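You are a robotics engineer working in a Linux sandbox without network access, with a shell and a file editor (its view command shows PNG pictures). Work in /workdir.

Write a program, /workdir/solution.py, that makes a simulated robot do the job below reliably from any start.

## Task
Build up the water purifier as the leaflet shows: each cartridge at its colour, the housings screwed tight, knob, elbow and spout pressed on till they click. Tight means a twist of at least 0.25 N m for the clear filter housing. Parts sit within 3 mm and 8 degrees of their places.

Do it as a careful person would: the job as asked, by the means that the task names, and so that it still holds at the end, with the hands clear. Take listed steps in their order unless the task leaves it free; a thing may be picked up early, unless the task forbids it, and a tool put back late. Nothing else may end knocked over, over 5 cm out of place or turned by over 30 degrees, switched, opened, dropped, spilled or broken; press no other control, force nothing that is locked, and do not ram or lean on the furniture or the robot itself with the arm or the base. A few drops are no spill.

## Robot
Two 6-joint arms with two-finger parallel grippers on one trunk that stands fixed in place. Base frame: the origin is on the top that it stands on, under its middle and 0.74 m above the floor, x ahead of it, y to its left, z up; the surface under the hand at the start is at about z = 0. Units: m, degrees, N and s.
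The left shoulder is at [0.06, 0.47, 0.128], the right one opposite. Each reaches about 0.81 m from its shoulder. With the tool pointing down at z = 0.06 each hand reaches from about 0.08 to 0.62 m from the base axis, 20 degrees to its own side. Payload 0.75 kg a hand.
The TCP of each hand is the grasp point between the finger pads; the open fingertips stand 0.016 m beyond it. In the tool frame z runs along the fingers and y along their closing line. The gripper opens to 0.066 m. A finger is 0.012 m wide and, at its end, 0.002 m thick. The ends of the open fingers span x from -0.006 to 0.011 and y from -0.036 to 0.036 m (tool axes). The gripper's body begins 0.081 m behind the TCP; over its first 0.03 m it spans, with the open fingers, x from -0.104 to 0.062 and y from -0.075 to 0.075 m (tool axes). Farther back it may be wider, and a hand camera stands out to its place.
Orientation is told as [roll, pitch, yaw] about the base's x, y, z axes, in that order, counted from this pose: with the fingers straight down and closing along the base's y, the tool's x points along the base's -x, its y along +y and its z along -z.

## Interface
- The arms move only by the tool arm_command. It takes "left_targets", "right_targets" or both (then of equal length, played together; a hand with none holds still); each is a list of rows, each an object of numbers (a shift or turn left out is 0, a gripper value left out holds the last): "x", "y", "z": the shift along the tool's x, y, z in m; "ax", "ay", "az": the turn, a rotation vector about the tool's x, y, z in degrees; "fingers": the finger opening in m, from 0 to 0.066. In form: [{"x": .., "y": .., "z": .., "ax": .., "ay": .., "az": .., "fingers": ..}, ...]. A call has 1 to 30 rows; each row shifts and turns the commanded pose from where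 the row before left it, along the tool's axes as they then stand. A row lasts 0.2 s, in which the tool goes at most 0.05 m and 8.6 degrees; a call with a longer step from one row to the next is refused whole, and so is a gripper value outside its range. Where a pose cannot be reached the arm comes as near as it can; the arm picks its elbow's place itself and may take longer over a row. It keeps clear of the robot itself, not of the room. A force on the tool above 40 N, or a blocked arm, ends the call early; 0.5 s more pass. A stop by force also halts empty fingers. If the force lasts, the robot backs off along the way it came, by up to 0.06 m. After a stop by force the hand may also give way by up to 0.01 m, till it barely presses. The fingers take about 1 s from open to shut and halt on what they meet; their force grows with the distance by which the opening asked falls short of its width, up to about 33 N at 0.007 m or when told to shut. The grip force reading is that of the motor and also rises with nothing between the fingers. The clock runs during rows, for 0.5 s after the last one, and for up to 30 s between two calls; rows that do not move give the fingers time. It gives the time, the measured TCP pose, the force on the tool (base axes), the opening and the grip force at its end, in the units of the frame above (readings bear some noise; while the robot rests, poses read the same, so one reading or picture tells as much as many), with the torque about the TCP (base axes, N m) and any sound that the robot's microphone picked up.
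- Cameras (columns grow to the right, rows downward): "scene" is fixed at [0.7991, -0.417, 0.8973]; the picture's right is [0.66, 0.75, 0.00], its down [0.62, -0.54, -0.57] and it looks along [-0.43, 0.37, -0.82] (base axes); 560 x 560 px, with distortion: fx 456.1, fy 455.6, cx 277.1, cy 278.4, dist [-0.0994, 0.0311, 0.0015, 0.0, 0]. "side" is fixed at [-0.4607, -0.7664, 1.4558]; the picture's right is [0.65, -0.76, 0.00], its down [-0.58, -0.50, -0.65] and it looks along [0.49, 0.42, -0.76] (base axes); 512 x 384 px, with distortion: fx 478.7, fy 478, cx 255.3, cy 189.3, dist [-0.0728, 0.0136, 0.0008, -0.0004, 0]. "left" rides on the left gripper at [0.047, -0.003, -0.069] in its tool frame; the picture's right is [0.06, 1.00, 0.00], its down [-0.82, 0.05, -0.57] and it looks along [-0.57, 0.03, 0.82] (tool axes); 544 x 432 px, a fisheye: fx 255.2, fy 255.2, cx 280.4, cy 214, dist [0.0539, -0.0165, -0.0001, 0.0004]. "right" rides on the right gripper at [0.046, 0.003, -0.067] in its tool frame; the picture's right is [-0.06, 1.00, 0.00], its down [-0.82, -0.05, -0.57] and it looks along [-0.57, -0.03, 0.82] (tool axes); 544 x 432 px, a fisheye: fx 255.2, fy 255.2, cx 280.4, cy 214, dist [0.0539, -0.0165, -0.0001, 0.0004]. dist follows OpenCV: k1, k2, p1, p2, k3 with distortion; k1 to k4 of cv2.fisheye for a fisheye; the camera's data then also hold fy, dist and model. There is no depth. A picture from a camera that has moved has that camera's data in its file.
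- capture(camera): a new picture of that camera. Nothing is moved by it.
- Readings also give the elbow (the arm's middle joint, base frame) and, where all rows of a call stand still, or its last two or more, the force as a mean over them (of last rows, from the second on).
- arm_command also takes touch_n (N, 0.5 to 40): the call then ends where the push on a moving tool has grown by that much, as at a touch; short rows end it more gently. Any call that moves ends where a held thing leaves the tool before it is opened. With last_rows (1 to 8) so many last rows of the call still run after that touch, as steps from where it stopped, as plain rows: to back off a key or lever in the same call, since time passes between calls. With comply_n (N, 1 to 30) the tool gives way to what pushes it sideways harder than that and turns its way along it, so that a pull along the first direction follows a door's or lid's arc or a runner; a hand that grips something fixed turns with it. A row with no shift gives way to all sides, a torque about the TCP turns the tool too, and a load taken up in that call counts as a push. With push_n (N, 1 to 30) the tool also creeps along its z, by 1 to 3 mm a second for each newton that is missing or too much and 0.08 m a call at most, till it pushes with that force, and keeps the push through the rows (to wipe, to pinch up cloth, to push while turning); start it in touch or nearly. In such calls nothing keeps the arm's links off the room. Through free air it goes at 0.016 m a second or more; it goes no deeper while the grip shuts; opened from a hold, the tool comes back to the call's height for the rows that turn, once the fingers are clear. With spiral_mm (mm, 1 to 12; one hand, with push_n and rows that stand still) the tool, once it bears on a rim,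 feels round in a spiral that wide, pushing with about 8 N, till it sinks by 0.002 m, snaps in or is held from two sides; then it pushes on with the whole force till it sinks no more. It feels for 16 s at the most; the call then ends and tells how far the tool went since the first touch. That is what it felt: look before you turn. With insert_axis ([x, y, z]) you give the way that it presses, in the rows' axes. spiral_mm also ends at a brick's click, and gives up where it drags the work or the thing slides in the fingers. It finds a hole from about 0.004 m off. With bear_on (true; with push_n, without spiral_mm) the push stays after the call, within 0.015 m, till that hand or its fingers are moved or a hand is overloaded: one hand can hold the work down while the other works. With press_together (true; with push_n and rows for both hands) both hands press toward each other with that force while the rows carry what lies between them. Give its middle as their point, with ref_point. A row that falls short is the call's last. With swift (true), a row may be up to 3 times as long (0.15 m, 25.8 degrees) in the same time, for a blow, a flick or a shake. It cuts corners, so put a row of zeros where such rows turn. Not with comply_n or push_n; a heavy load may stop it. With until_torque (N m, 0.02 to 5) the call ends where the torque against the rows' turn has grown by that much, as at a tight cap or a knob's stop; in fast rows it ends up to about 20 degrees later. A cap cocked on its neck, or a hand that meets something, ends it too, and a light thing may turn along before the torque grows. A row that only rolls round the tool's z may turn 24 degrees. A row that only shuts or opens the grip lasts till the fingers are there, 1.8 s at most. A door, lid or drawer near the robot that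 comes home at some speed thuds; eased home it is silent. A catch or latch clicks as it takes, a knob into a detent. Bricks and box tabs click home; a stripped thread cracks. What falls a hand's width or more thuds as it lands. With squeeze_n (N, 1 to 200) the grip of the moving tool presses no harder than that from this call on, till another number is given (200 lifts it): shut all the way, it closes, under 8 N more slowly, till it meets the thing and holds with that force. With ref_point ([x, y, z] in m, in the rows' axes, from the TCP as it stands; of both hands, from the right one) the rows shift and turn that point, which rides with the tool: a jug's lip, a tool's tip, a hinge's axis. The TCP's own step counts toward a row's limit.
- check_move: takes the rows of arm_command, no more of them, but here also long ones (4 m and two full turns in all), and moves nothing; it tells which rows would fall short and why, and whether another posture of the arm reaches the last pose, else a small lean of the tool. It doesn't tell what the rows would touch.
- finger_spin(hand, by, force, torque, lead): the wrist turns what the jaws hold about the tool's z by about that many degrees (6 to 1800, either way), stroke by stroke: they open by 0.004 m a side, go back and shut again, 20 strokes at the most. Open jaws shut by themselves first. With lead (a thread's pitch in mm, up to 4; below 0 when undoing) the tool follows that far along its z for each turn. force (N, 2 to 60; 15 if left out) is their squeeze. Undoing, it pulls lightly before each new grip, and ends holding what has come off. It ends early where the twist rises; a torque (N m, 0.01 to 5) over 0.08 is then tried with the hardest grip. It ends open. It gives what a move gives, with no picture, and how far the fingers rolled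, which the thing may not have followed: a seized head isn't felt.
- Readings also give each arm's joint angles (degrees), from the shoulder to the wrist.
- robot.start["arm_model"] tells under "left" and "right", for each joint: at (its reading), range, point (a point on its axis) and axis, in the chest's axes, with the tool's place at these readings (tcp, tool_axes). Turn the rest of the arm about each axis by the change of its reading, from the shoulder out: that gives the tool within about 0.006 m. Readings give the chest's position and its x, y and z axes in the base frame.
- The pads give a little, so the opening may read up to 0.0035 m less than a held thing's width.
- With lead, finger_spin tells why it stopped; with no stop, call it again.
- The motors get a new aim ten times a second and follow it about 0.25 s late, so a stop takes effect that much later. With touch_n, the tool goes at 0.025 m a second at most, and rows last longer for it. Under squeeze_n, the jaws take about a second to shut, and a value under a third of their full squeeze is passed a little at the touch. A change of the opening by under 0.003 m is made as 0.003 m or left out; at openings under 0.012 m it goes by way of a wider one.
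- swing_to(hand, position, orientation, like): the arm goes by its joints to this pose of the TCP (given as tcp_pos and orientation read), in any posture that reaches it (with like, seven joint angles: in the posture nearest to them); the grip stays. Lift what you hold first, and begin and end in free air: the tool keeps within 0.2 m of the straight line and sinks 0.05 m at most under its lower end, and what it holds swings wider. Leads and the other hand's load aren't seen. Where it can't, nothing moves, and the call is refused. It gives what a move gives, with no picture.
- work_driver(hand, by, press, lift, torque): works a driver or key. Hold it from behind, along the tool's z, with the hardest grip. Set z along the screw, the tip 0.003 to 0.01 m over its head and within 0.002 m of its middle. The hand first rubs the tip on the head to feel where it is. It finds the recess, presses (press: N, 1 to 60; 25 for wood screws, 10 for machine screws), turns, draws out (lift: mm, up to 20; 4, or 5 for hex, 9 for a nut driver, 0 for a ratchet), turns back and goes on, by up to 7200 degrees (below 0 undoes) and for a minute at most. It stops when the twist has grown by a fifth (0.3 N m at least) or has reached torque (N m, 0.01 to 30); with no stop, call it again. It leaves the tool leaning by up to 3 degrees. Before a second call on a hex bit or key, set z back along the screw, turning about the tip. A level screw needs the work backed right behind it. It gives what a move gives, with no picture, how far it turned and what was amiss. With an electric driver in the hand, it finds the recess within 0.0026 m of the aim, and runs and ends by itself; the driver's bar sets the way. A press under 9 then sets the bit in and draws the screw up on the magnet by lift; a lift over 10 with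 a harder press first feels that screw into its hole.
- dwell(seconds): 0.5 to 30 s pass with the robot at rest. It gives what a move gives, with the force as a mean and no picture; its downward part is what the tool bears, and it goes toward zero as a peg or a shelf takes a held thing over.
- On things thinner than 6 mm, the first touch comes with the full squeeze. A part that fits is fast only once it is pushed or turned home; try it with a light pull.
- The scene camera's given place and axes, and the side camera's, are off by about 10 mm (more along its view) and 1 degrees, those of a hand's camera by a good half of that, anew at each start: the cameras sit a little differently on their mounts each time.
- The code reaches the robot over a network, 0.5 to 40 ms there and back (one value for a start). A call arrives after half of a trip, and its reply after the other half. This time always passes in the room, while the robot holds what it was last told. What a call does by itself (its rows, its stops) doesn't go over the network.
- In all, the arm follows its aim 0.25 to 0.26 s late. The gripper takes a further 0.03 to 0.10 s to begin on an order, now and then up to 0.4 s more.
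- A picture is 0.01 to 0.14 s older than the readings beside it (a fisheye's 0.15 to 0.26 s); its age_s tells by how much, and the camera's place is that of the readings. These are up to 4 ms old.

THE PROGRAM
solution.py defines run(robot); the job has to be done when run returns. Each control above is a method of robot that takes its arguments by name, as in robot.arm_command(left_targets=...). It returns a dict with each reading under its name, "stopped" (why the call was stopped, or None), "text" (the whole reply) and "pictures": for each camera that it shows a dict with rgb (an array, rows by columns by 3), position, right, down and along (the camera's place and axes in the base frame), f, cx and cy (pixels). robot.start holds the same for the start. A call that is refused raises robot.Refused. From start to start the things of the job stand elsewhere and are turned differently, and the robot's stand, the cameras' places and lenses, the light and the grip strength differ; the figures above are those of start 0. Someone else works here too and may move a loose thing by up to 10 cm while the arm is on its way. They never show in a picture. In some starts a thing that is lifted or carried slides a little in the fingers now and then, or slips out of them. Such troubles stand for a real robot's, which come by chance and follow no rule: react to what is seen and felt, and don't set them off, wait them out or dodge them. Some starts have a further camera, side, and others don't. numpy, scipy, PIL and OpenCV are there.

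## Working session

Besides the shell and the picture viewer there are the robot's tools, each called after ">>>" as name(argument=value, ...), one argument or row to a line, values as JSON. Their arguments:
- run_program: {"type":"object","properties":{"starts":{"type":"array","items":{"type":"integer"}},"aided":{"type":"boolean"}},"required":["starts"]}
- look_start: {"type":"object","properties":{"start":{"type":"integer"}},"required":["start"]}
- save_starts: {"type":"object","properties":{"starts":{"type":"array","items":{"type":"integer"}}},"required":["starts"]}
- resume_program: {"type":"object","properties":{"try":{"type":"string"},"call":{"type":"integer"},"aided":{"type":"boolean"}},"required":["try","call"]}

Start 0 reads:
time_s: 0.0
left_tcp_pos: [0.2818, 0.214, 0.3198]
left_orientation: [0.6, 0.5, -0.1]
left_contact_force: [0.3, -0.6, -0.4]
left_wrist_torque: [-0.02, -0.05, -0.01]
left_finger_gap: 0.066
left_finger_force: 0.0
left_joint angles: [49.1, -0.8, 0.0, 73.2, 0.0, 108.4, 48.9]
left_elbow: [0.096, 0.428, 0.4291]
right_tcp_pos: [0.3472, -0.0627, 0.2215]
right_orientation: [-0.8, 0.5, 0.2]
right_contact_force: [-0.2, -0.4, 0.2]
right_wrist_torque: [0.01, -0.01, -0.03]
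right_finger_gap: 0.066
right_finger_force: 0.1
right_joint angles: [54.8, 32.2, 0.0, 44.1, 0.0, 104.6, 54.5]
right_elbow: [0.181, -0.298, 0.3501]
chest position: [0.0001, 0.0001, 0.1281]
chest axes: [[1.0, -0.0002, 0.0], [0.0002, 1.0, 0.0], [0.0, 0.0, 1.0]]
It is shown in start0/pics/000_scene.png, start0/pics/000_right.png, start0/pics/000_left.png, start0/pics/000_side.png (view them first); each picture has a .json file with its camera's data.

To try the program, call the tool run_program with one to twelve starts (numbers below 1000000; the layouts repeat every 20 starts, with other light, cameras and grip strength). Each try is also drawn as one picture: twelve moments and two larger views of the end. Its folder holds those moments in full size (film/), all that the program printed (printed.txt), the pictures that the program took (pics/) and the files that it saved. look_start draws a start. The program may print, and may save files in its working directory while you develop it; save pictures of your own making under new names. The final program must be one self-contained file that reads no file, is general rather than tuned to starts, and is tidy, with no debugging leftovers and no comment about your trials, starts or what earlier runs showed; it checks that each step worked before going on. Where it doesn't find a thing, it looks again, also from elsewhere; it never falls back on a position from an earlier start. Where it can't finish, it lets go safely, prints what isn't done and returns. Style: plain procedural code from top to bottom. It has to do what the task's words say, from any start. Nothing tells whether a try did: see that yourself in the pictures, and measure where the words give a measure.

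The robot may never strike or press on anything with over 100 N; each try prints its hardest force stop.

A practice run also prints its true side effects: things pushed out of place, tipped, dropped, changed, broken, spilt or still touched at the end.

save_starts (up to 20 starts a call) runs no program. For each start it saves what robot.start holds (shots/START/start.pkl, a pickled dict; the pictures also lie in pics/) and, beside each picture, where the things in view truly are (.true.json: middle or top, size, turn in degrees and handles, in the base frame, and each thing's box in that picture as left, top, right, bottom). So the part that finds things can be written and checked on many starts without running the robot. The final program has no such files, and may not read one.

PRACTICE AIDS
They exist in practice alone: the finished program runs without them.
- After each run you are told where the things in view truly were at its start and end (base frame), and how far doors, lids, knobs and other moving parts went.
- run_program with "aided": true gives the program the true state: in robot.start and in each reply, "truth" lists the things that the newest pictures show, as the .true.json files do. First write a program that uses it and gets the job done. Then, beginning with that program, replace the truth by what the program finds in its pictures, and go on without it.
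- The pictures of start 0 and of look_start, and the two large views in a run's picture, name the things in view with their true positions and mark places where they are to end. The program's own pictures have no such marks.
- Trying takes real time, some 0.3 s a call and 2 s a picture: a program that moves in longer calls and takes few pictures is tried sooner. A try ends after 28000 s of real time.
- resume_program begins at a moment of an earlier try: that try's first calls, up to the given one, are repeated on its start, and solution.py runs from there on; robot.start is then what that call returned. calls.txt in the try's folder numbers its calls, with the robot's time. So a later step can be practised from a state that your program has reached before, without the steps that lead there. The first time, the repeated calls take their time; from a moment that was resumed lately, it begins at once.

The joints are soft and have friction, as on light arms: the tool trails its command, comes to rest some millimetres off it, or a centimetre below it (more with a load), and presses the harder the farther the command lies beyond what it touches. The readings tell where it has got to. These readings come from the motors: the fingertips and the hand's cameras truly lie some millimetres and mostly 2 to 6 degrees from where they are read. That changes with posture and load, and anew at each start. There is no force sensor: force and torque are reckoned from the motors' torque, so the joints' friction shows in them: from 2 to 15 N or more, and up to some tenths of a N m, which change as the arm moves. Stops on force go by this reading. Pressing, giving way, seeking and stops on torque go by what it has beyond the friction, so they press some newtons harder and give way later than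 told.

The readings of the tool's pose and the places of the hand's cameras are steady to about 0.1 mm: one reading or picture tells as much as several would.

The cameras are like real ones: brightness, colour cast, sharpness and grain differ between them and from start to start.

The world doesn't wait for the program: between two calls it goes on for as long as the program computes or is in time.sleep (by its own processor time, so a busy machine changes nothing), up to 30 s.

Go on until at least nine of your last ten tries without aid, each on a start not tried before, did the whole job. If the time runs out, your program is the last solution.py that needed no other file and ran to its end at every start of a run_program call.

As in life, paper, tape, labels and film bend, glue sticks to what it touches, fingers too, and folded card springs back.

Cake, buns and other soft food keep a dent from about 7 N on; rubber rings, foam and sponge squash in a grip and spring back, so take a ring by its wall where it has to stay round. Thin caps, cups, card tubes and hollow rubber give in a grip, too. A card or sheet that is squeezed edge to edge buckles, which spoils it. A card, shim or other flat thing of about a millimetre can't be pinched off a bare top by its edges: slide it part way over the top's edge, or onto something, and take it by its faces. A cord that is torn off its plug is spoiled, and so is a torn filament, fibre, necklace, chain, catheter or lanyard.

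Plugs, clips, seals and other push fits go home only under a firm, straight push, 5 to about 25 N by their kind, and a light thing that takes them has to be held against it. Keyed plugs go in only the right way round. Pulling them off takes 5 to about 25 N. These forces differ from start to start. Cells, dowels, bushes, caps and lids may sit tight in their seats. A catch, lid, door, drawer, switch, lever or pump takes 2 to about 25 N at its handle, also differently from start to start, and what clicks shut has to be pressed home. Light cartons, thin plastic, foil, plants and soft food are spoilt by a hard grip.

```bash
cd /workdir; ls -laR . | head -50; cat start0/pics/*.json | head -150; nproc; free -g; python3 -c "import cv2, scipy, numpy; print(cv2.__version__, scipy.__version__, numpy.__version__)"; pip list 2>/dev/null
```

```text
.:
total 16
drwxr-xr-x  4 agent agent 4096 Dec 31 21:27 .
drwxr-xr-x 22 root  root  4096 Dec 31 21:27 ..
drwxr-xr-x  2 agent agent 4096 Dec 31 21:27 pics
drwxr-xr-x  3 agent agent 4096 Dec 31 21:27 start0

./pics:
total 8
drwxr-xr-x 2 agent agent 4096 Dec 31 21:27 .
drwxr-xr-x 4 agent agent 4096 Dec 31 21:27 ..

./start0:
total 12
drwxr-xr-x 3 agent agent 4096 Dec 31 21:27 .
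drwxr-xr-x 4 agent agent 4096 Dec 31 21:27 ..
drwxr-xr-x 2 agent agent 4096 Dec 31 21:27 pics

./start0/pics:
total 1600
drwxr-xr-x 2 agent agent   4096 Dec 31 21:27 .
drwxr-xr-x 3 agent agent   4096 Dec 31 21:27 ..
-rw-r--r-- 1 agent agent    274 Jan  1  1970 000_left.json
-rw-r--r-- 1 agent agent 327235 Jan  1  1970 000_left.png
-rw-r--r-- 1 agent agent    277 Jan  1  1970 000_right.json
-rw-r--r-- 1 agent agent 388147 Jan  1  1970 000_right.png
-rw-r--r-- 1 agent agent    270 Jan  1  1970 000_scene.json
-rw-r--r-- 1 agent agent 547244 Jan  1  1970 000_scene.png
-rw-r--r-- 1 agent agent    279 Jan  1  1970 000_side.json
-rw-r--r-- 1 agent agent 347197 Jan  1  1970 000_side.png
{"position": [0.2356, 0.2107, 0.3888], "right": [-0.0572, 0.9983, 0.011], "down": [0.8215, 0.0408, 0.5687], "along": [0.5674, 0.0416, -0.8224], "f": 255.2, "cx": 280.4, "cy": 214.0, "fy": 255.2, "dist": [0.0539, -0.0165, -0.0001, 0.0004], "model": "fisheye", "age_s": 0.209}{"position": [0.3024, -0.0584, 0.2897], "right": [0.0554, 0.9984, -0.0138], "down": [0.8221, -0.0378, 0.568], "along": [0.5665, -0.0428, -0.8229], "f": 255.2, "cx": 280.4, "cy": 214.0, "fy": 255.2, "dist": [0.0539, -0.0165, -0.0001, 0.0004], "model": "fisheye", "age_s": 0.237}{"position": [0.7991, -0.417, 0.8973], "right": [0.6569, 0.754, 0.0], "down": [0.6213, -0.5413, -0.5665], "along": [-0.4272, 0.3721, -0.824], "f": 456.1, "cx": 277.1, "cy": 278.4, "fy": 455.6, "dist": [-0.0994, 0.0311, 0.0015, 0.0, 0], "model": "radial", "age_s": 0.024}{"position": [-0.4607, -0.7664, 1.4558], "right": [0.6514, -0.7587, 0.0], "down": [-0.5769, -0.4953, -0.6495], "along": [0.4928, 0.4231, -0.7603], "f": 478.7, "cx": 255.3, "cy": 189.3, "fy": 478.0, "dist": [-0.0728, 0.0136, 0.0008, -0.0004, 0], "model": "radial", "age_s": 0.027}2
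               total        used        free      shared  buff/cache   available
Mem:               3           0           3           0           0           3
Swap:              0           0           0
4.12.0 1.16.1 2.3.5
```

View /workdir/start0/pics/000_scene.png

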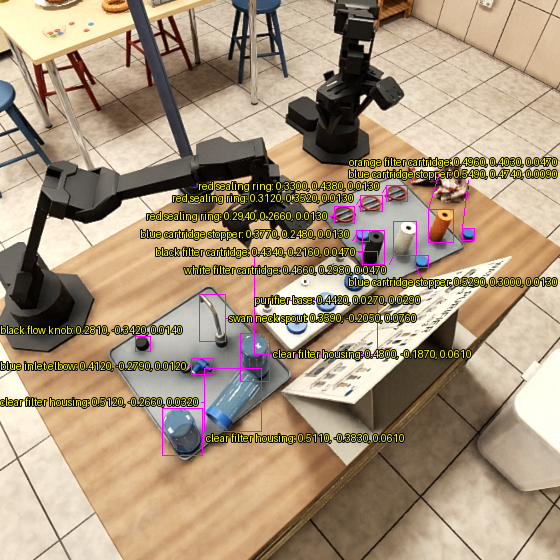

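View /workdir/start0/pics/000_right.png

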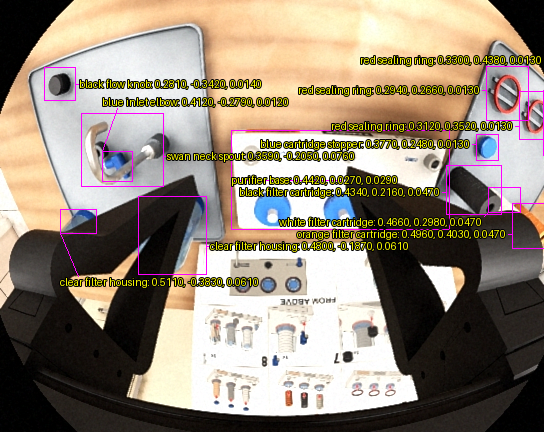

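View /workdir/start0/pics/000_left.png

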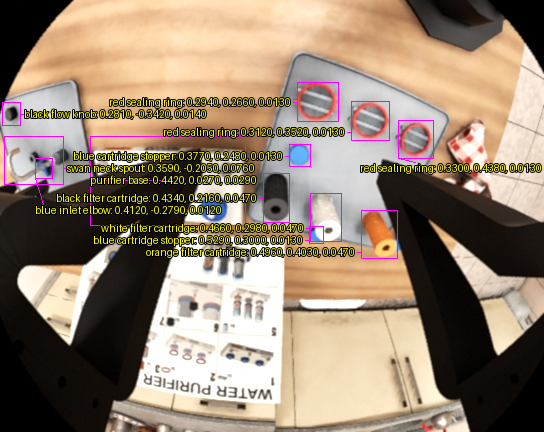

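View /workdir/start0/pics/000_side.png

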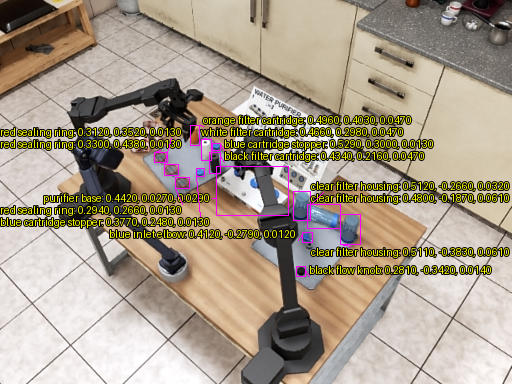

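>>> save_starts(
  starts=[0,1,2,3,4,5,6,7,8,9,10,11,12,13,14,15,16,17,18,19],
)

```text
shots/0: start.pkl, pics/000_scene.true.json, pics/000_right.true.json, pics/000_left.true.json, pics/000_side.true.json
shots/1: start.pkl, pics/000_scene.true.json, pics/000_right.true.json, pics/000_left.true.json, pics/000_side.true.json
shots/2: start.pkl, pics/000_scene.true.json, pics/000_right.true.json, pics/000_left.true.json, pics/000_side.true.json
shots/3: start.pkl, pics/000_scene.true.json, pics/000_right.true.json, pics/000_left.true.json, pics/000_side.true.json
shots/4: start.pkl, pics/000_scene.true.json, pics/000_right.true.json, pics/000_left.true.json, pics/000_side.true.json
shots/5: start.pkl, pics/000_scene.true.json, pics/000_right.true.json, pics/000_left.true.json, pics/000_side.true.json
shots/6: start.pkl, pics/000_scene.true.json, pics/000_right.true.json, pics/000_left.true.json, pics/000_side.true.json
shots/7: start.pkl, pics/000_scene.true.json, pics/000_right.true.json, pics/000_left.true.json, pics/000_side.true.json
shots/8: start.pkl, pics/000_scene.true.json, pics/000_right.true.json, pics/000_left.true.json, pics/000_side.true.json
shots/9: start.pkl, pics/000_scene.true.json, pics/000_right.true.json, pics/000_left.true.json, pics/000_side.true.json
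shots/10: start.pkl, pics/000_scene.true.json, pics/000_right.true.json, pics/000_left.true.json, pics/000_side.true.json
shots/11: start.pkl, pics/000_scene.true.json, pics/000_right.true.json, pics/000_left.true.json, pics/000_side.true.json
shots/12: start.pkl, pics/000_scene.true.json, pics/000_right.true.json, pics/000_left.true.json, pics/000_side.true.json
shots/13: start.pkl, pics/000_scene.true.json, pics/000_right.true.json, pics/000_left.true.json, pics/000_side.true.json
shots/14: start.pkl, pics/000_scene.true.json, pics/000_right.true.json, pics/000_left.true.json, pics/000_side.true.json
shots/15: start.pkl, pics/000_scene.true.json, pics/000_right.true.json, pics/000_left.true.json, pics/000_side.true.json
shots/16: start.pkl, pics/000_scene.true.json, pics/000_right.true.json, pics/000_left.true.json, pics/000_side.true.json
shots/17: start.pkl, pics/000_scene.true.json, pics/000_right.true.json, pics/000_left.true.json, pics/000_side.true.json
shots/18: start.pkl, pics/000_scene.true.json, pics/000_right.true.json, pics/000_left.true.json, pics/000_side.true.json
shots/19: start.pkl, pics/000_scene.true.json, pics/000_right.true.json, pics/000_left.true.json, pics/000_side.true.json
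```

```bash
cd /workdir; ls shots/0 shots/0/pics; cat shots/0/pics/000_scene.true.json; echo; python3 -c "
import pickle
d=pickle.load(open('shots/0/start.pkl','rb'))
for k,v in d.items():
    if k=='pictures':
        for c,p in v.items(): print(c,{a:(b if a!='rgb' else b.shape) for a,b in p.items()})
    else: print(k,repr(v))
"
```

```text
shots/0:
pics
start.pkl

shots/0/pics:
000_left.json
000_left.png
000_left.true.json
000_right.json
000_right.png
000_right.true.json
000_scene.json
000_scene.png
000_scene.true.json
000_side.json
000_side.png
000_side.true.json
{"time_s": 0.0, "things": [{"name": "purifier base", "centre": [0.442, 0.027, 0.029], "size": [0.27, 0.132, 0.058], "yaw": -91.0, "tilt": 0, "foot_top_z": [0.0, 0.058], "box": [254, 251, 377, 354]}, {"name": "red sealing ring", "centre": [0.33, 0.438, 0.013], "size": [0.056, 0.056, 0.004], "yaw": -102.0, "tilt": 0, "foot_top_z": [0.011, 0.016], "box": [386, 185, 407, 201]}, {"name": "white filter cartridge", "centre": [0.466, 0.298, 0.047], "size": [0.038, 0.038, 0.085], "yaw": 169.0, "tilt": 0, "foot_top_z": [0.004, 0.089], "box": [393, 221, 416, 255]}, {"name": "blue cartridge stopper", "centre": [0.529, 0.3, 0.013], "size": [0.032, 0.032, 0.018], "yaw": -139.0, "tilt": 0, "foot_top_z": [0.004, 0.022], "box": [415, 255, 428, 267]}, {"name": "red sealing ring", "centre": [0.312, 0.352, 0.013], "size": [0.056, 0.056, 0.004], "yaw": -102.0, "tilt": 0, "foot_top_z": [0.011, 0.016], "box": [360, 195, 382, 211]}, {"name": "black filter cartridge", "centre": [0.434, 0.216, 0.047], "size": [0.038, 0.038, 0.085], "yaw": -133.0, "tilt": 0, "foot_top_z": [0.004, 0.089], "box": [362, 230, 384, 264]}, {"name": "blue cartridge stopper", "centre": [0.549, 0.474, 0.009], "size": [0.032, 0.032, 0.018], "yaw": 156.0, "tilt":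 0, "foot_top_z": [0.0, 0.018], "box": [462, 228, 474, 240]}, {"name": "red sealing ring", "centre": [0.294, 0.266, 0.013], "size": [0.056, 0.056, 0.004], "yaw": -102.0, "tilt": 0, "foot_top_z": [0.011, 0.016], "box": [334, 206, 354, 223]}, {"name": "orange filter cartridge", "centre": [0.496, 0.403, 0.047], "size": [0.038, 0.038, 0.085], "yaw": -102.0, "tilt": 0, "foot_top_z": [0.004, 0.089], "box": [428, 209, 453, 242]}, {"name": "blue cartridge stopper", "centre": [0.377, 0.248, 0.013], "size": [0.032, 0.032, 0.018], "yaw": -102.0, "tilt": 0, "foot_top_z": [0.004, 0.022], "box": [356, 230, 369, 241]}, {"name": "clear filter housing", "centre": [0.48, -0.187, 0.061], "size": [0.056, 0.056, 0.114], "yaw": -90.0, "tilt": 0, "foot_top_z": [0.004, 0.118], "box": [240, 333, 269, 381]}, {"name": "clear filter housing", "centre": [0.512, -0.266, 0.032], "size": [0.056, 0.056, 0.114], "yaw": -75.0, "tilt": 90, "foot_top_z": [0.003, 0.06], "box": [204, 368, 261, 431]}, {"name": "clear filter housing", "centre": [0.511, -0.383, 0.061], "size": [0.056, 0.056, 0.114], "yaw": -70.0, "tilt": 0, "foot_top_z": [0.004, 0.118], "box": [162, 408, 202, 455]}, {"name": "blue inlet elbow", "centre": [0.412, -0.279, 0.012], "size": [0.018, 0.042, 0.036], "yaw": -77.0, "tilt": 90, "foot_top_z": [0.001, 0.023], "box": [191, 358, 213, 374]}, {"name": "black flow knob", "centre": [0.281, -0.342, 0.014], "size": [0.028, 0.028, 0.019], "yaw": 25.0, "tilt": 0, "foot_top_z": [0.004, 0.023], "box": [135, 336, 150, 351]}, {"name": "swan neck spout", "centre": [0.359, -0.205, 0.076], "size": [0.018, 0.063, 0.13], "yaw": -90.0, "tilt": 3, "foot_top_z": [0.009, 0.143], "box": [199, 294, 225, 341]}]}
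stopped None
text 'time_s: 0.0\nleft_tcp_pos: [0.2818, 0.214, 0.3198]\nleft_orientation: [0.6, 0.5, -0.1]\nleft_contact_force: [0.3, -0.6, -0.4]\nleft_wrist_torque: [-0.02, -0.05, -0.01]\nleft_finger_gap: 0.066\nleft_finger_force: 0.0\nleft_joint angles: [49.1, -0.8, 0.0, 73.2, 0.0, 108.4, 48.9]\nleft_elbow: [0.096, 0.428, 0.4291]\nright_tcp_pos: [0.3472, -0.0627, 0.2215]\nright_orientation: [-0.8, 0.5, 0.2]\nright_contact_force: [-0.2, -0.4, 0.2]\nright_wrist_torque: [0.01, -0.01, -0.03]\nright_finger_gap: 0.066\nright_finger_force: 0.1\nright_joint angles: [54.8, 32.2, 0.0, 44.1, 0.0, 104.6, 54.5]\nright_elbow: [0.181, -0.298, 0.3501]\nchest position: [0.0001, 0.0001, 0.1281]\nchest axes: [[1.0, -0.0002, 0.0], [0.0002, 1.0, 0.0], [0.0, 0.0, 1.0]]'
time_s 0.0
left_tcp_pos [0.2818, 0.214, 0.3198]
left_orientation [0.6, 0.5, -0.1]
left_contact_force [0.3, -0.6, -0.4]
left_wrist_torque [-0.02, -0.05, -0.01]
left_finger_gap 0.066
left_finger_force 0.0
left_joint angles [49.1, -0.8, 0.0, 73.2, 0.0, 108.4, 48.9]
left_elbow [0.096, 0.428, 0.4291]
right_tcp_pos [0.3472, -0.0627, 0.2215]
right_orientation [-0.8, 0.5, 0.2]
right_contact_force [-0.2, -0.4, 0.2]
right_wrist_torque [0.01, -0.01, -0.03]
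right_finger_gap 0.066
right_finger_force 0.1
right_joint angles [54.8, 32.2, 0.0, 44.1, 0.0, 104.6, 54.5]
right_elbow [0.181, -0.298, 0.3501]
chest position [0.0001, 0.0001, 0.1281]
chest axes [[1.0, -0.0002, 0.0], [0.0002, 1.0, 0.0], [0.0, 0.0, 1.0]]
scene {'position': array([ 0.7991, -0.417 ,  0.8973]), 'right': array([0.6569, 0.754 , 0.    ]), 'down': array([ 0.6213, -0.5413, -0.5665]), 'along': array([-0.4272,  0.3721, -0.824 ]), 'f': 456.1, 'cx': 277.1, 'cy': 278.4, 'fy': 455.6, 'dist': array([-0.0994,  0.0311,  0.0015,  0.    ,  0.    ]), 'model': 'radial', 'age_s': 0.024, 'rgb': (560, 560, 3)}
right {'position': array([ 0.3024, -0.0584,  0.2897]), 'right': array([ 0.0554,  0.9984, -0.0138]), 'down': array([ 0.8221, -0.0378,  0.568 ]), 'along': array([ 0.5665, -0.0428, -0.8229]), 'f': 255.2, 'cx': 280.4, 'cy': 214.0, 'fy': 255.2, 'dist': array([ 0.0539, -0.0165, -0.0001,  0.0004]), 'model': 'fisheye', 'age_s': 0.237, 'rgb': (432, 544, 3)}
left {'position': array([0.2356, 0.2107, 0.3888]), 'right': array([-0.0572,  0.9983,  0.011 ]), 'down': array([0.8215, 0.0408, 0.5687]), 'along': array([ 0.5674,  0.0416, -0.8224]), 'f': 255.2, 'cx': 280.4, 'cy': 214.0, 'fy': 255.2, 'dist': array([ 0.0539, -0.0165, -0.0001,  0.0004]), 'model': 'fisheye', 'age_s': 0.209, 'rgb': (432, 544, 3)}
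side {'position': array([-0.4607, -0.7664,  1.4558]), 'right': array([ 0.6514, -0.7587,  0.    ]), 'down': array([-0.5769, -0.4953, -0.6495]), 'along': array([ 0.4928,  0.4231, -0.7603]), 'f': 478.7, 'cx': 255.3, 'cy': 189.3, 'fy': 478.0, 'dist': array([-0.0728,  0.0136,  0.0008, -0.0004,  0.    ]), 'model': 'radial', 'age_s': 0.027, 'rgb': (384, 512, 3)}
arm_model {'left': {'at': [49.07, -0.8, 0.0, 73.2, 0.0, 108.44, 48.9], 'range': [[-175.0, 175.0], [-104.0, 70.0], [0.0, 0.0], [2.0, 178.0], [-175.0, 175.0], [-105.0, 126.0], [-175.0, 175.0]], 'point': [[0.06, 0.47, -0.048], [0.06, 0.47, 0.0], [0.06, 0.47, 0.0], [0.0963, 0.4282, 0.3008], [0.2211, 0.2842, 0.3613], [0.2836, 0.2122, 0.3916], [0.2826, 0.2133, 0.2868]], 'axis': [[0.0, 0.0, -1.0], [0.7555, 0.6552, 0.0], [0.0, 0.0, 0.0], [0.7555, 0.6552, 0.0], [-0.6245, 0.7201, -0.3024], [0.7555, 0.6552, 0.0], [0.0096, -0.011, 0.9999]], 'slides': [False, False, False, False, False, False, False], 'tcp': [0.2818, 0.2144, 0.1918], 'tool_axes': [[-1.0, 0.0022, 0.0088], [0.0023, 0.9999, 0.011], [-0.0088, 0.011, -0.9999]]}, 'right': {'at': [54.81, 32.19, 0.0, 44.14, 0.04, 104.62, 54.51], 'range': [[-175.0, 175.0], [-104.0, 70.0], [0.0, 0.0], [2.0, 178.0], [-175.0, 175.0], [-105.0, 126.0], [-175.0, 175.0]], 'point': [[0.06, -0.47, -0.048], [0.06, -0.47, 0.0], [0.06, -0.47, 0.0], [0.1812, -0.2982, 0.2222], [0.2932, -0.1394, 0.2694], [0.3492, -0.06, 0.2931], [0.3481, -0.0614, 0.1883]], 'axis': [[0.0, 0.0, 1.0], [-0.8172, 0.5763, 0.0], [0.0, 0.0, 0.0], [-0.8172, 0.5763, 0.0], [0.56, 0.7941, 0.2363], [-0.8173, 0.5762, 0.0007], [-0.0101, -0.0132, -0.9999]], 'slides': [False, False, False, False, False, False, False], 'tcp': [0.3472, -0.0626, 0.0934], 'tool_axes': [[-0.9999, -0.0045, 0.0094], [-0.0046, 0.9999, -0.0131], [-0.0093, -0.0132,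 -0.9999]]}}
```

```bash
cd /workdir; mkdir -p v; cat > mont.py <<'E'
import sys, cv2, numpy as np
def mont(imgs, cols, out, scale=1):
    ims=[cv2.imread(i) if isinstance(i,str) else i for i in imgs]
    if scale!=1: ims=[cv2.resize(i,None,fx=scale,fy=scale,interpolation=cv2.INTER_CUBIC if scale>1 else cv2.INTER_AREA) for i in ims]
    h=max(i.shape[0] for i in ims); w=max(i.shape[1] for i in ims)
    rows=(len(ims)+cols-1)//cols
    M=np.zeros((rows*h,cols*w,3),np.uint8)
    for k,i in enumerate(ims):
        M[k//cols*h:k//cols*h+i.shape[0],k%cols*w:k%cols*w+i.shape[1]]=i
    cv2.imwrite(out,M)
if __name__=='__main__':
    mont(sys.argv[4:],int(sys.argv[2]),sys.argv[1],float(sys.argv[3]))
E
python3 mont.py v/a.png 3 1 shots/{0,1,2,3,4,5}/pics/000_scene.png
python3 - <<'E'
import json
for s in range(20):
    th={}
    for c in ['scene']:
        t=json.load(open(f'shots/{s}/pics/000_{c}.true.json'))['things']
    print('---',s,len(t))
    if s<4:
      for a in t: print('  ',a['name'],a['centre'],a['size'],a['yaw'],a['tilt'],a['foot_top_z'])
    else:
      print('   ',t[0]['centre'],t[0]['yaw'],[ (a['name'][:14],a['tilt']) for a in t if a['tilt']>1])
E
```

```text
--- 0 16
   purifier base [0.442, 0.027, 0.029] [0.27, 0.132, 0.058] -91.0 0 [0.0, 0.058]
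   red sealing ring [0.33, 0.438, 0.013] [0.056, 0.056, 0.004] -102.0 0 [0.011, 0.016]
   white filter cartridge [0.466, 0.298, 0.047] [0.038, 0.038, 0.085] 169.0 0 [0.004, 0.089]
   blue cartridge stopper [0.529, 0.3, 0.013] [0.032, 0.032, 0.018] -139.0 0 [0.004, 0.022]
   red sealing ring [0.312, 0.352, 0.013] [0.056, 0.056, 0.004] -102.0 0 [0.011, 0.016]
   black filter cartridge [0.434, 0.216, 0.047] [0.038, 0.038, 0.085] -133.0 0 [0.004, 0.089]
   blue cartridge stopper [0.549, 0.474, 0.009] [0.032, 0.032, 0.018] 156.0 0 [0.0, 0.018]
   red sealing ring [0.294, 0.266, 0.013] [0.056, 0.056, 0.004] -102.0 0 [0.011, 0.016]
   orange filter cartridge [0.496, 0.403, 0.047] [0.038, 0.038, 0.085] -102.0 0 [0.004, 0.089]
   blue cartridge stopper [0.377, 0.248, 0.013] [0.032, 0.032, 0.018] -102.0 0 [0.004, 0.022]
   clear filter housing [0.48, -0.187, 0.061] [0.056, 0.056, 0.114] -90.0 0 [0.004, 0.118]
   clear filter housing [0.512, -0.266, 0.032] [0.056, 0.056, 0.114] -75.0 90 [0.003, 0.06]
   clear filter housing [0.511, -0.383, 0.061] [0.056, 0.056, 0.114] -70.0 0 [0.004, 0.118]
   blue inlet elbow [0.412, -0.279, 0.012] [0.018, 0.042, 0.036] -77.0 90 [0.001, 0.023]
   black flow knob [0.281, -0.342, 0.014] [0.028, 0.028, 0.019] 25.0 0 [0.004, 0.023]
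   swan neck spout [0.359, -0.205, 0.076] [0.018, 0.063, 0.13] -90.0 3 [0.009, 0.143]
--- 1 16
   purifier base [0.415, -0.071, 0.029] [0.27, 0.132, 0.058] -91.0 0 [0.0, 0.058]
   red sealing ring [0.26, 0.323, 0.013] [0.056, 0.056, 0.004] -90.0 0 [0.011, 0.016]
   white filter cartridge [0.417, 0.22, 0.047] [0.038, 0.038, 0.085] 123.0 0 [0.004, 0.089]
   blue cartridge stopper [0.485, 0.353, 0.013] [0.032, 0.032, 0.018] -136.0 0 [0.004, 0.022]
   red sealing ring [0.26, 0.235, 0.013] [0.056, 0.056, 0.004] -90.0 0 [0.011, 0.016]
   black filter cartridge [0.43, 0.147, 0.047] [0.038, 0.038, 0.085] -90.0 0 [0.004, 0.089]
   blue cartridge stopper [0.345, 0.235, 0.013] [0.032, 0.032, 0.018] -90.0 0 [0.004, 0.022]
   red sealing ring [0.26, 0.147, 0.013] [0.056, 0.056, 0.004] -90.0 0 [0.011, 0.016]
   orange filter cartridge [0.441, 0.296, 0.047] [0.038, 0.038, 0.085] -1.0 0 [0.004, 0.089]
   blue cartridge stopper [0.345, 0.147, 0.013] [0.032, 0.032, 0.018] -90.0 0 [0.004, 0.022]
   clear filter housing [0.426, -0.283, 0.061] [0.056, 0.056, 0.114] -89.0 0 [0.004, 0.118]
   clear filter housing [0.457, -0.389, 0.061] [0.056, 0.056, 0.114] -89.0 0 [0.004, 0.118]
   clear filter housing [0.428, -0.459, 0.061] [0.056, 0.056, 0.114] -89.0 0 [0.004, 0.118]
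   blue inlet elbow [0.342, -0.429, 0.012] [0.018, 0.042, 0.036] 38.0 90 [0.001, 0.023]
   black flow knob [0.257, -0.474, 0.014] [0.028, 0.028, 0.019] -16.0 0 [0.004, 0.023]
   swan neck spout [0.305, -0.302, 0.076] [0.018, 0.063, 0.13] -89.0 3 [0.009, 0.143]
--- 2 16
   purifier base [0.324, 0.024, 0.029] [0.27, 0.132, 0.058] -163.0 0 [0.0, 0.058]
   red sealing ring [0.26, 0.423, 0.013] [0.056, 0.056, 0.004] -90.0 0 [0.011, 0.016]
   white filter cartridge [0.42, 0.34, 0.047] [0.038, 0.038, 0.085] -173.0 0 [0.004, 0.089]
   blue cartridge stopper [0.357, 0.399, 0.013] [0.032, 0.032, 0.018] -147.0 0 [0.004, 0.022]
   red sealing ring [0.26, 0.335, 0.013] [0.056, 0.056, 0.004] -90.0 0 [0.011, 0.016]
   black filter cartridge [0.43, 0.247, 0.047] [0.038, 0.038, 0.085] -90.0 0 [0.004, 0.089]
   blue cartridge stopper [0.36, 0.321, 0.013] [0.032, 0.032, 0.018] -26.0 0 [0.004, 0.022]
   red sealing ring [0.26, 0.247, 0.013] [0.056, 0.056, 0.004] -90.0 0 [0.011, 0.016]
   orange filter cartridge [0.43, 0.423, 0.047] [0.038, 0.038, 0.085] -90.0 0 [0.004, 0.089]
   blue cartridge stopper [0.388, 0.177, 0.009] [0.032, 0.032, 0.018] -94.0 0 [0.0, 0.018]
   clear filter housing [0.43, -0.187, 0.061] [0.056, 0.056, 0.114] -90.0 0 [0.004, 0.118]
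   clear filter housing [0.43, -0.275, 0.061] [0.056, 0.056, 0.114] -90.0 0 [0.004, 0.118]
   clear filter housing [0.353, -0.482, 0.028] [0.056, 0.056, 0.114] -8.0 90 [-0.001, 0.056]
   blue inlet elbow [0.36, -0.266, 0.012] [0.018, 0.042, 0.036] -82.0 90 [0.001, 0.023]
   black flow knob [0.246, -0.346, 0.014] [0.028, 0.028, 0.019] 79.0 0 [0.004, 0.023]
   swan neck spout [0.309, -0.205, 0.076] [0.018, 0.063, 0.13] -90.0 3 [0.009, 0.143]
--- 3 16
   purifier base [0.359, -0.014, 0.029] [0.27, 0.132, 0.058] 43.0 0 [0.0, 0.058]
   red sealing ring [0.31, 0.373, 0.013] [0.056, 0.056, 0.004] -90.0 0 [0.011, 0.016]
   white filter cartridge [0.446, 0.319, 0.047] [0.038, 0.038, 0.085] 173.0 0 [0.004, 0.089]
   blue cartridge stopper [0.528, 0.237, 0.013] [0.032, 0.032, 0.018] -92.0 0 [0.004, 0.022]
   red sealing ring [0.31, 0.285, 0.013] [0.056, 0.056, 0.004] -90.0 0 [0.011, 0.016]
   black filter cartridge [0.499, 0.174, 0.047] [0.038, 0.038, 0.085] -107.0 0 [0.004, 0.089]
   blue cartridge stopper [0.448, 0.398, 0.013] [0.032, 0.032, 0.018] 116.0 0 [0.004, 0.022]
   red sealing ring [0.31, 0.197, 0.013] [0.056, 0.056, 0.004] -90.0 0 [0.011, 0.016]
   orange filter cartridge [0.511, 0.367, 0.047] [0.038, 0.038, 0.085] 28.0 0 [0.004, 0.089]
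   blue cartridge stopper [0.395, 0.197, 0.013] [0.032, 0.032, 0.018] -90.0 0 [0.004, 0.022]
   clear filter housing [0.48, -0.237, 0.061] [0.056, 0.056, 0.114] -90.0 0 [0.004, 0.118]
   clear filter housing [0.48, -0.325, 0.061] [0.056, 0.056, 0.114] -90.0 0 [0.004, 0.118]
   clear filter housing [0.49, -0.399, 0.032] [0.056, 0.056, 0.114] 139.0 90 [-0.004, 0.068]
   blue inlet elbow [0.373, -0.35, 0.022] [0.018, 0.042, 0.036] -90.0 0 [0.004, 0.04]
   black flow knob [0.289, -0.427, 0.014] [0.028, 0.028, 0.019] 29.0 0 [0.004, 0.023]
   swan neck spout [0.359, -0.255, 0.076] [0.018, 0.063, 0.13] -90.0 3 [0.01, 0.143]
--- 4 16
    [0.344, 0.002, 0.029] 11.0 [('blue cartridge', 37), ('clear filter h', 90), ('blue inlet elb', 90), ('swan neck spou', 3)]
--- 5 16
    [0.381, -0.048, 0.029] 2.0 [('blue cartridge', 37), ('blue cartridge', 5), ('clear filter h', 90), ('clear filter h', 90), ('clear filter h', 90), ('blue inlet elb', 90), ('swan neck spou', 3)]
--- 6 16
    [0.339, 0.031, 0.029] -95.0 [('clear filter h', 90), ('clear filter h', 90), ('blue inlet elb', 90), ('swan neck spou', 3)]
--- 7 16
    [0.305, -0.07, 0.029] 170.0 [('clear filter h', 90), ('clear filter h', 90), ('swan neck spou', 3)]
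--- 8 16
    [0.362, 0.081, 0.029] 23.0 [('clear filter h', 90), ('clear filter h', 90), ('blue inlet elb', 90), ('swan neck spou', 3)]
--- 9 16
    [0.383, -0.012, 0.029] -44.0 [('blue cartridge', 4), ('clear filter h', 90), ('blue inlet elb', 90), ('swan neck spou', 3)]
--- 10 16
    [0.353, 0.085, 0.029] -86.0 [('blue inlet elb', 90), ('swan neck spou', 3)]
--- 11 16
    [0.334, 0.031, 0.029] 58.0 [('clear filter h', 89), ('clear filter h', 90), ('blue inlet elb', 90), ('swan neck spou', 3)]
--- 12 16
    [0.327, 0.057, 0.029] 160.0 [('clear filter h', 90), ('clear filter h', 90), ('blue inlet elb', 90), ('swan neck spou', 3)]
--- 13 16
    [0.38, -0.048, 0.029] -20.0 [('clear filter h', 90), ('clear filter h', 90), ('swan neck spou', 3)]
--- 14 16
    [0.404, 0.072, 0.029] -88.0 [('clear filter h', 90), ('blue inlet elb', 90), ('swan neck spou', 3)]
--- 15 16
    [0.32, 0.005, 0.029] -165.0 [('clear filter h', 90), ('blue inlet elb', 90), ('swan neck spou', 3)]
--- 16 16
    [0.332, -0.089, 0.029] 157.0 [('clear filter h', 90), ('blue inlet elb', 90), ('swan neck spou', 3)]
--- 17 16
    [0.301, 0.052, 0.029] 21.0 [('clear filter h', 90), ('clear filter h', 90), ('blue inlet elb', 90), ('swan neck spou', 3)]
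--- 18 16
    [0.337, 0.069, 0.029] 5.0 [('clear filter h', 90), ('clear filter h', 90), ('clear filter h', 90), ('blue inlet elb', 90), ('swan neck spou', 3)]
--- 19 16
    [0.321, -0.088, 0.029] 169.0 [('blue cartridge', 5), ('clear filter h', 89), ('clear filter h', 90), ('blue inlet elb', 90), ('swan neck spou', 3)]
```

View /workdir/v/a.png

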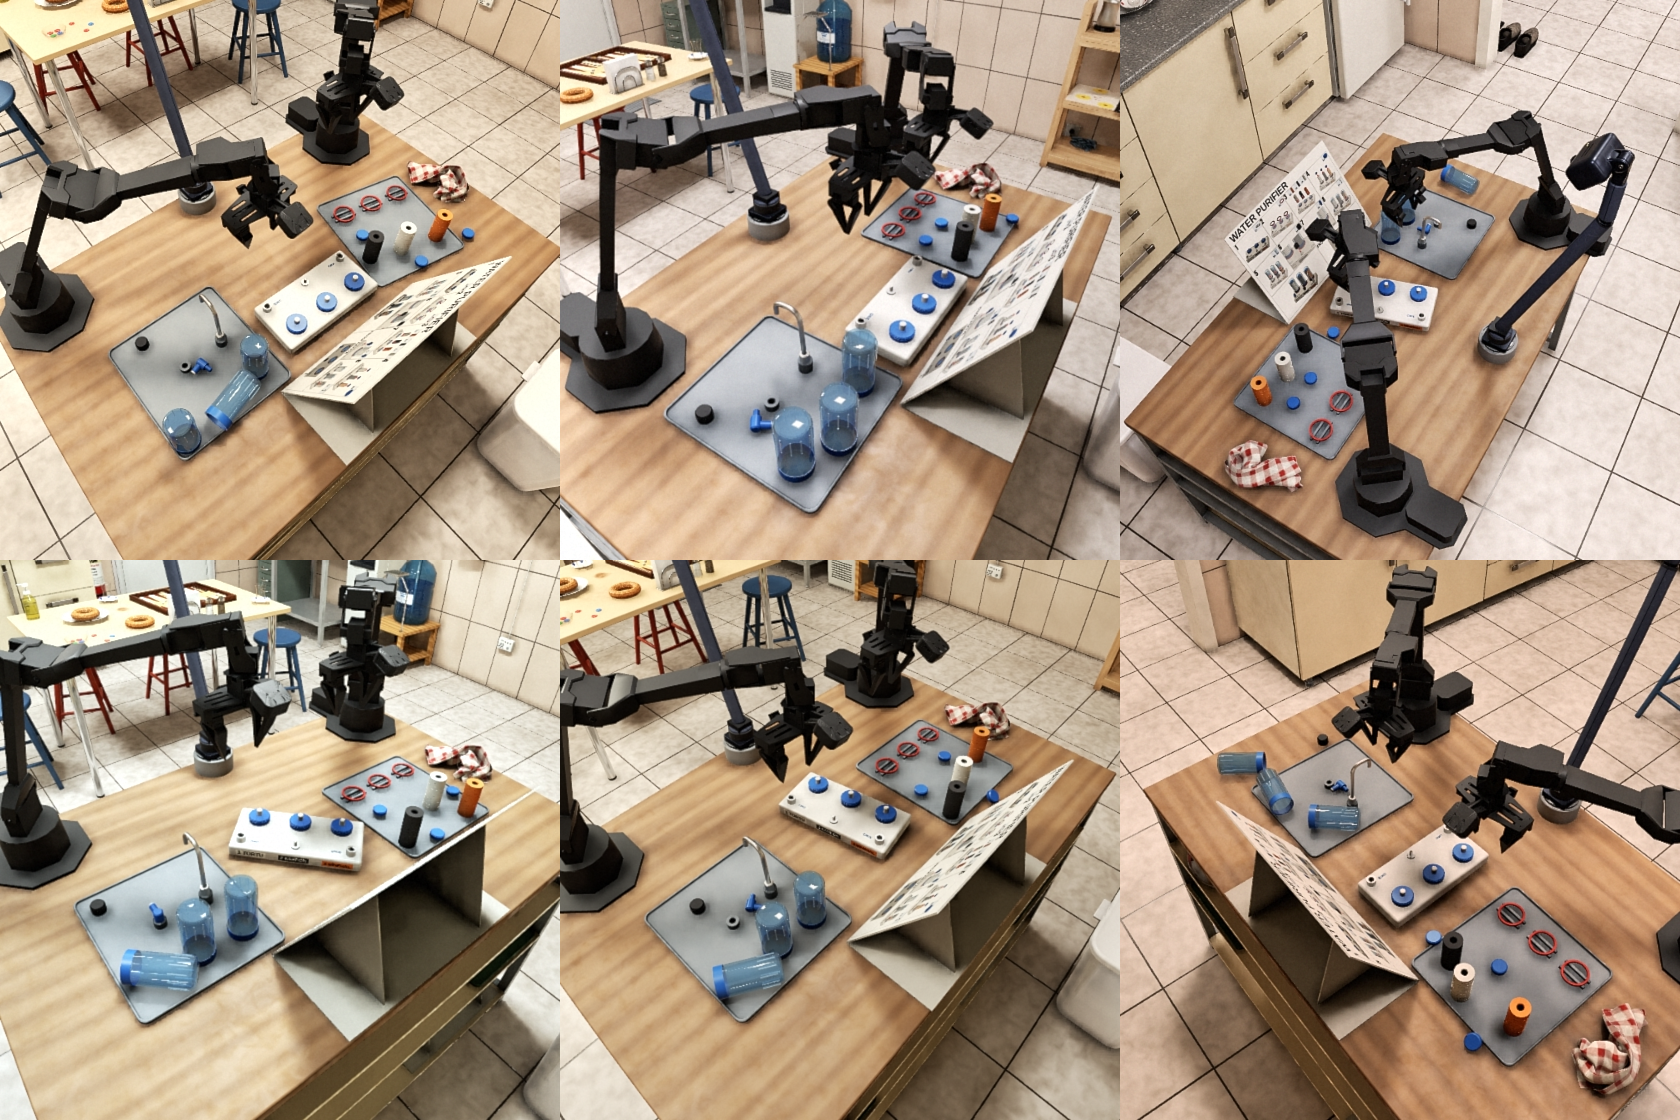

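```bash
cd /workdir; python3 mont.py v/a.png 4 0.85 shots/{6,7,8,9,10,11,12,13,14,15,16,17}/pics/000_scene.png
python3 - <<'E'
import json,pickle
for s in range(20):
    t=json.load(open(f'shots/{s}/pics/000_scene.true.json'))['things']
    d=pickle.load(open(f'shots/{s}/start.pkl','rb'))
    print(s, 'cam',d['pictures']['scene']['position'],d['pictures']['scene']['f'],d['pictures']['scene']['rgb'].shape,list(d['pictures']), d['left_tcp_pos'],d['right_tcp_pos'], d['arm_model']['left']['point'][1], d['arm_model']['right']['point'][1], d['chest position'])
E
```

```text
0 cam [ 0.7991 -0.417   0.8973] 456.1 (560, 560, 3) ['scene', 'right', 'left', 'side'] [0.2818, 0.214, 0.3198] [0.3472, -0.0627, 0.2215] [0.06, 0.47, 0.0] [0.06, -0.47, 0.0] [0.0001, 0.0001, 0.1281]
1 cam [ 0.6782 -0.7459  0.6854] 492.6 (560, 560, 3) ['scene', 'right', 'left', 'side'] [0.3414, 0.088, 0.2228] [0.3279, -0.1292, 0.2236] [0.06, 0.47, 0.0] [0.06, -0.47, 0.0] [-0.0, -0.0002, 0.128]
2 cam [-0.2689  0.9185  1.486 ] 674.8 (560, 560, 3) ['scene', 'right', 'left', 'side'] [0.3137, 0.1629, 0.2721] [0.3343, -0.1112, 0.2234] [0.06, 0.47, 0.0] [0.06, -0.47, 0.0] [0.0002, -0.0, 0.1279]
3 cam [ 0.9508 -0.5269  0.6981] 487.2 (560, 560, 3) ['scene', 'right', 'left', 'side'] [0.3256, 0.1351, 0.266] [0.3262, -0.1336, 0.263] [0.06, 0.47, 0.0] [0.06, -0.47, 0.0] [0.0001, -0.0001, 0.1281]
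4 cam [ 0.8292 -0.561   0.7841] 483.3 (560, 560, 3) ['scene', 'right', 'left', 'side'] [0.3207, 0.1474, 0.2668] [0.3315, -0.1205, 0.2231] [0.06, 0.47, 0.0] [0.06, -0.47, 0.0] [0.0, -0.0001, 0.1282]
5 cam [0.9696 0.5709 1.151 ] 652.9 (560, 560, 3) ['scene', 'right', 'left', 'side'] [0.3428, 0.0802, 0.2225] [0.3453, -0.2339, 0.2241] [0.06, 0.47, 0.0] [0.06, -0.47, 0.0] [-0.0002, 0.0001, 0.1279]
6 cam [0.8334 0.2121 0.9286] 402.3 (560, 560, 3) ['scene', 'right', 'left', 'side'] [0.316, 0.1569, 0.2229] [0.2766, -0.0811, 0.2768] [0.06, 0.47, 0.0] [0.06, -0.47, 0.0] [-0.0002, 0.0, 0.1279]
7 cam [-0.2424  1.1542  1.2045] 674.8 (560, 560, 3) ['scene', 'right', 'left', 'side'] [0.3378, 0.1003, 0.2235] [0.3131, -0.1633, 0.2925] [0.06, 0.47, 0.0] [0.06, -0.47, 0.0] [-0.0, 0.0001, 0.128]
8 cam [ 0.0442 -0.5109  0.9512] 476.3 (560, 560, 3) ['scene', 'right', 'left', 'side'] [0.2926, 0.1985, 0.2638] [0.3491, -0.047, 0.2216] [0.06, 0.47, 0.0] [0.06, -0.47, 0.0] [0.0, -0.0, 0.1279]
9 cam [ 0.7678 -0.606   0.7475] 468.9 (560, 560, 3) ['scene', 'right', 'left', 'side'] [0.3145, 0.1608, 0.2786] [0.3449, -0.0724, 0.2225] [0.06, 0.47, 0.0] [0.06, -0.47, 0.0] [-0.0001, 0.0001, 0.128]
10 cam [0.8505 0.0379 0.8903] 399.4 (560, 560, 3) ['scene', 'right', 'left', 'side'] [0.2927, 0.1979, 0.2895] [0.3463, -0.0697, 0.2209] [0.06, 0.47, 0.0] [0.06, -0.47, 0.0] [0.0001, -0.0001, 0.1281]
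11 cam [ 0.9768 -1.248   1.0082] 674.8 (560, 560, 3) ['scene', 'right', 'left', 'side'] [0.2979, 0.1899, 0.2591] [0.2803, -0.0707, 0.2763] [0.06, 0.47, 0.0] [0.06, -0.47, 0.0] [-0.0001, 0.0002, 0.1281]
12 cam [-0.0679  0.7658  1.1623] 627.8 (560, 560, 3) ['scene', 'right', 'left', 'side'] [0.3535, 0.2218, 0.2237] [0.3472, -0.0635, 0.2223] [0.06, 0.47, 0.0] [0.06, -0.47, 0.0] [-0.0001, 0.0001, 0.1279]
13 cam [0.8363 0.7328 1.0839] 633.5 (560, 560, 3) ['scene', 'right', 'left', 'side'] [0.3213, 0.1452, 0.2232] [0.3296, -0.1247, 0.2234] [0.06, 0.47, 0.0] [0.06, -0.47, 0.0] [-0.0001, -0.0, 0.128]
14 cam [-0.1181  0.9485  1.0014] 648.6 (560, 560, 3) ['scene', 'right', 'left', 'side'] [0.3521, 0.2247, 0.2227] [0.2745, -0.0889, 0.2679] [0.06, 0.47, 0.0] [0.06, -0.47, 0.0] [-0.0001, 0.0, 0.128]
15 cam [ 0.7951 -0.8924  0.923 ] 674.8 (560, 560, 3) ['scene', 'right', 'left', 'side'] [0.3068, 0.1756, 0.2772] [0.3271, -0.1313, 0.2239] [0.06, 0.47, 0.0] [0.06, -0.47, 0.0] [0.0001, 0.0001, 0.1281]
16 cam [0.6889 0.502  0.8112] 449.7 (560, 560, 3) ['scene', 'right', 'left', 'side'] [0.278, 0.0743, 0.2768] [0.3196, -0.1512, 0.279] [0.06, 0.47, 0.0] [0.06, -0.47, 0.0] [0.0, -0.0, 0.128]
17 cam [-0.3005 -1.0541  1.3683] 674.8 (560, 560, 3) ['scene', 'right', 'left', 'side'] [0.3051, 0.1785, 0.2469] [0.3419, -0.0869, 0.2228] [0.06, 0.47, 0.0] [0.06, -0.47, 0.0] [0.0002, 0.0, 0.1282]
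18 cam [ 1.0073 -0.1768  1.2136] 580.2 (560, 560, 3) ['scene', 'right', 'left', 'side'] [0.2747, 0.2236, 0.313] [0.284, -0.0505, 0.2571] [0.06, 0.47, 0.0] [0.06, -0.47, 0.0] [0.0001, 0.0001, 0.1278]
19 cam [ 0.9938 -0.5842  1.1397] 571.0 (560, 560, 3) ['scene', 'right', 'left', 'side'] [0.3443, 0.0752, 0.2224] [0.3065, -0.174, 0.2464] [0.06, 0.47, 0.0] [0.06, -0.47, 0.0] [-0.0002, -0.0001, 0.128]
```

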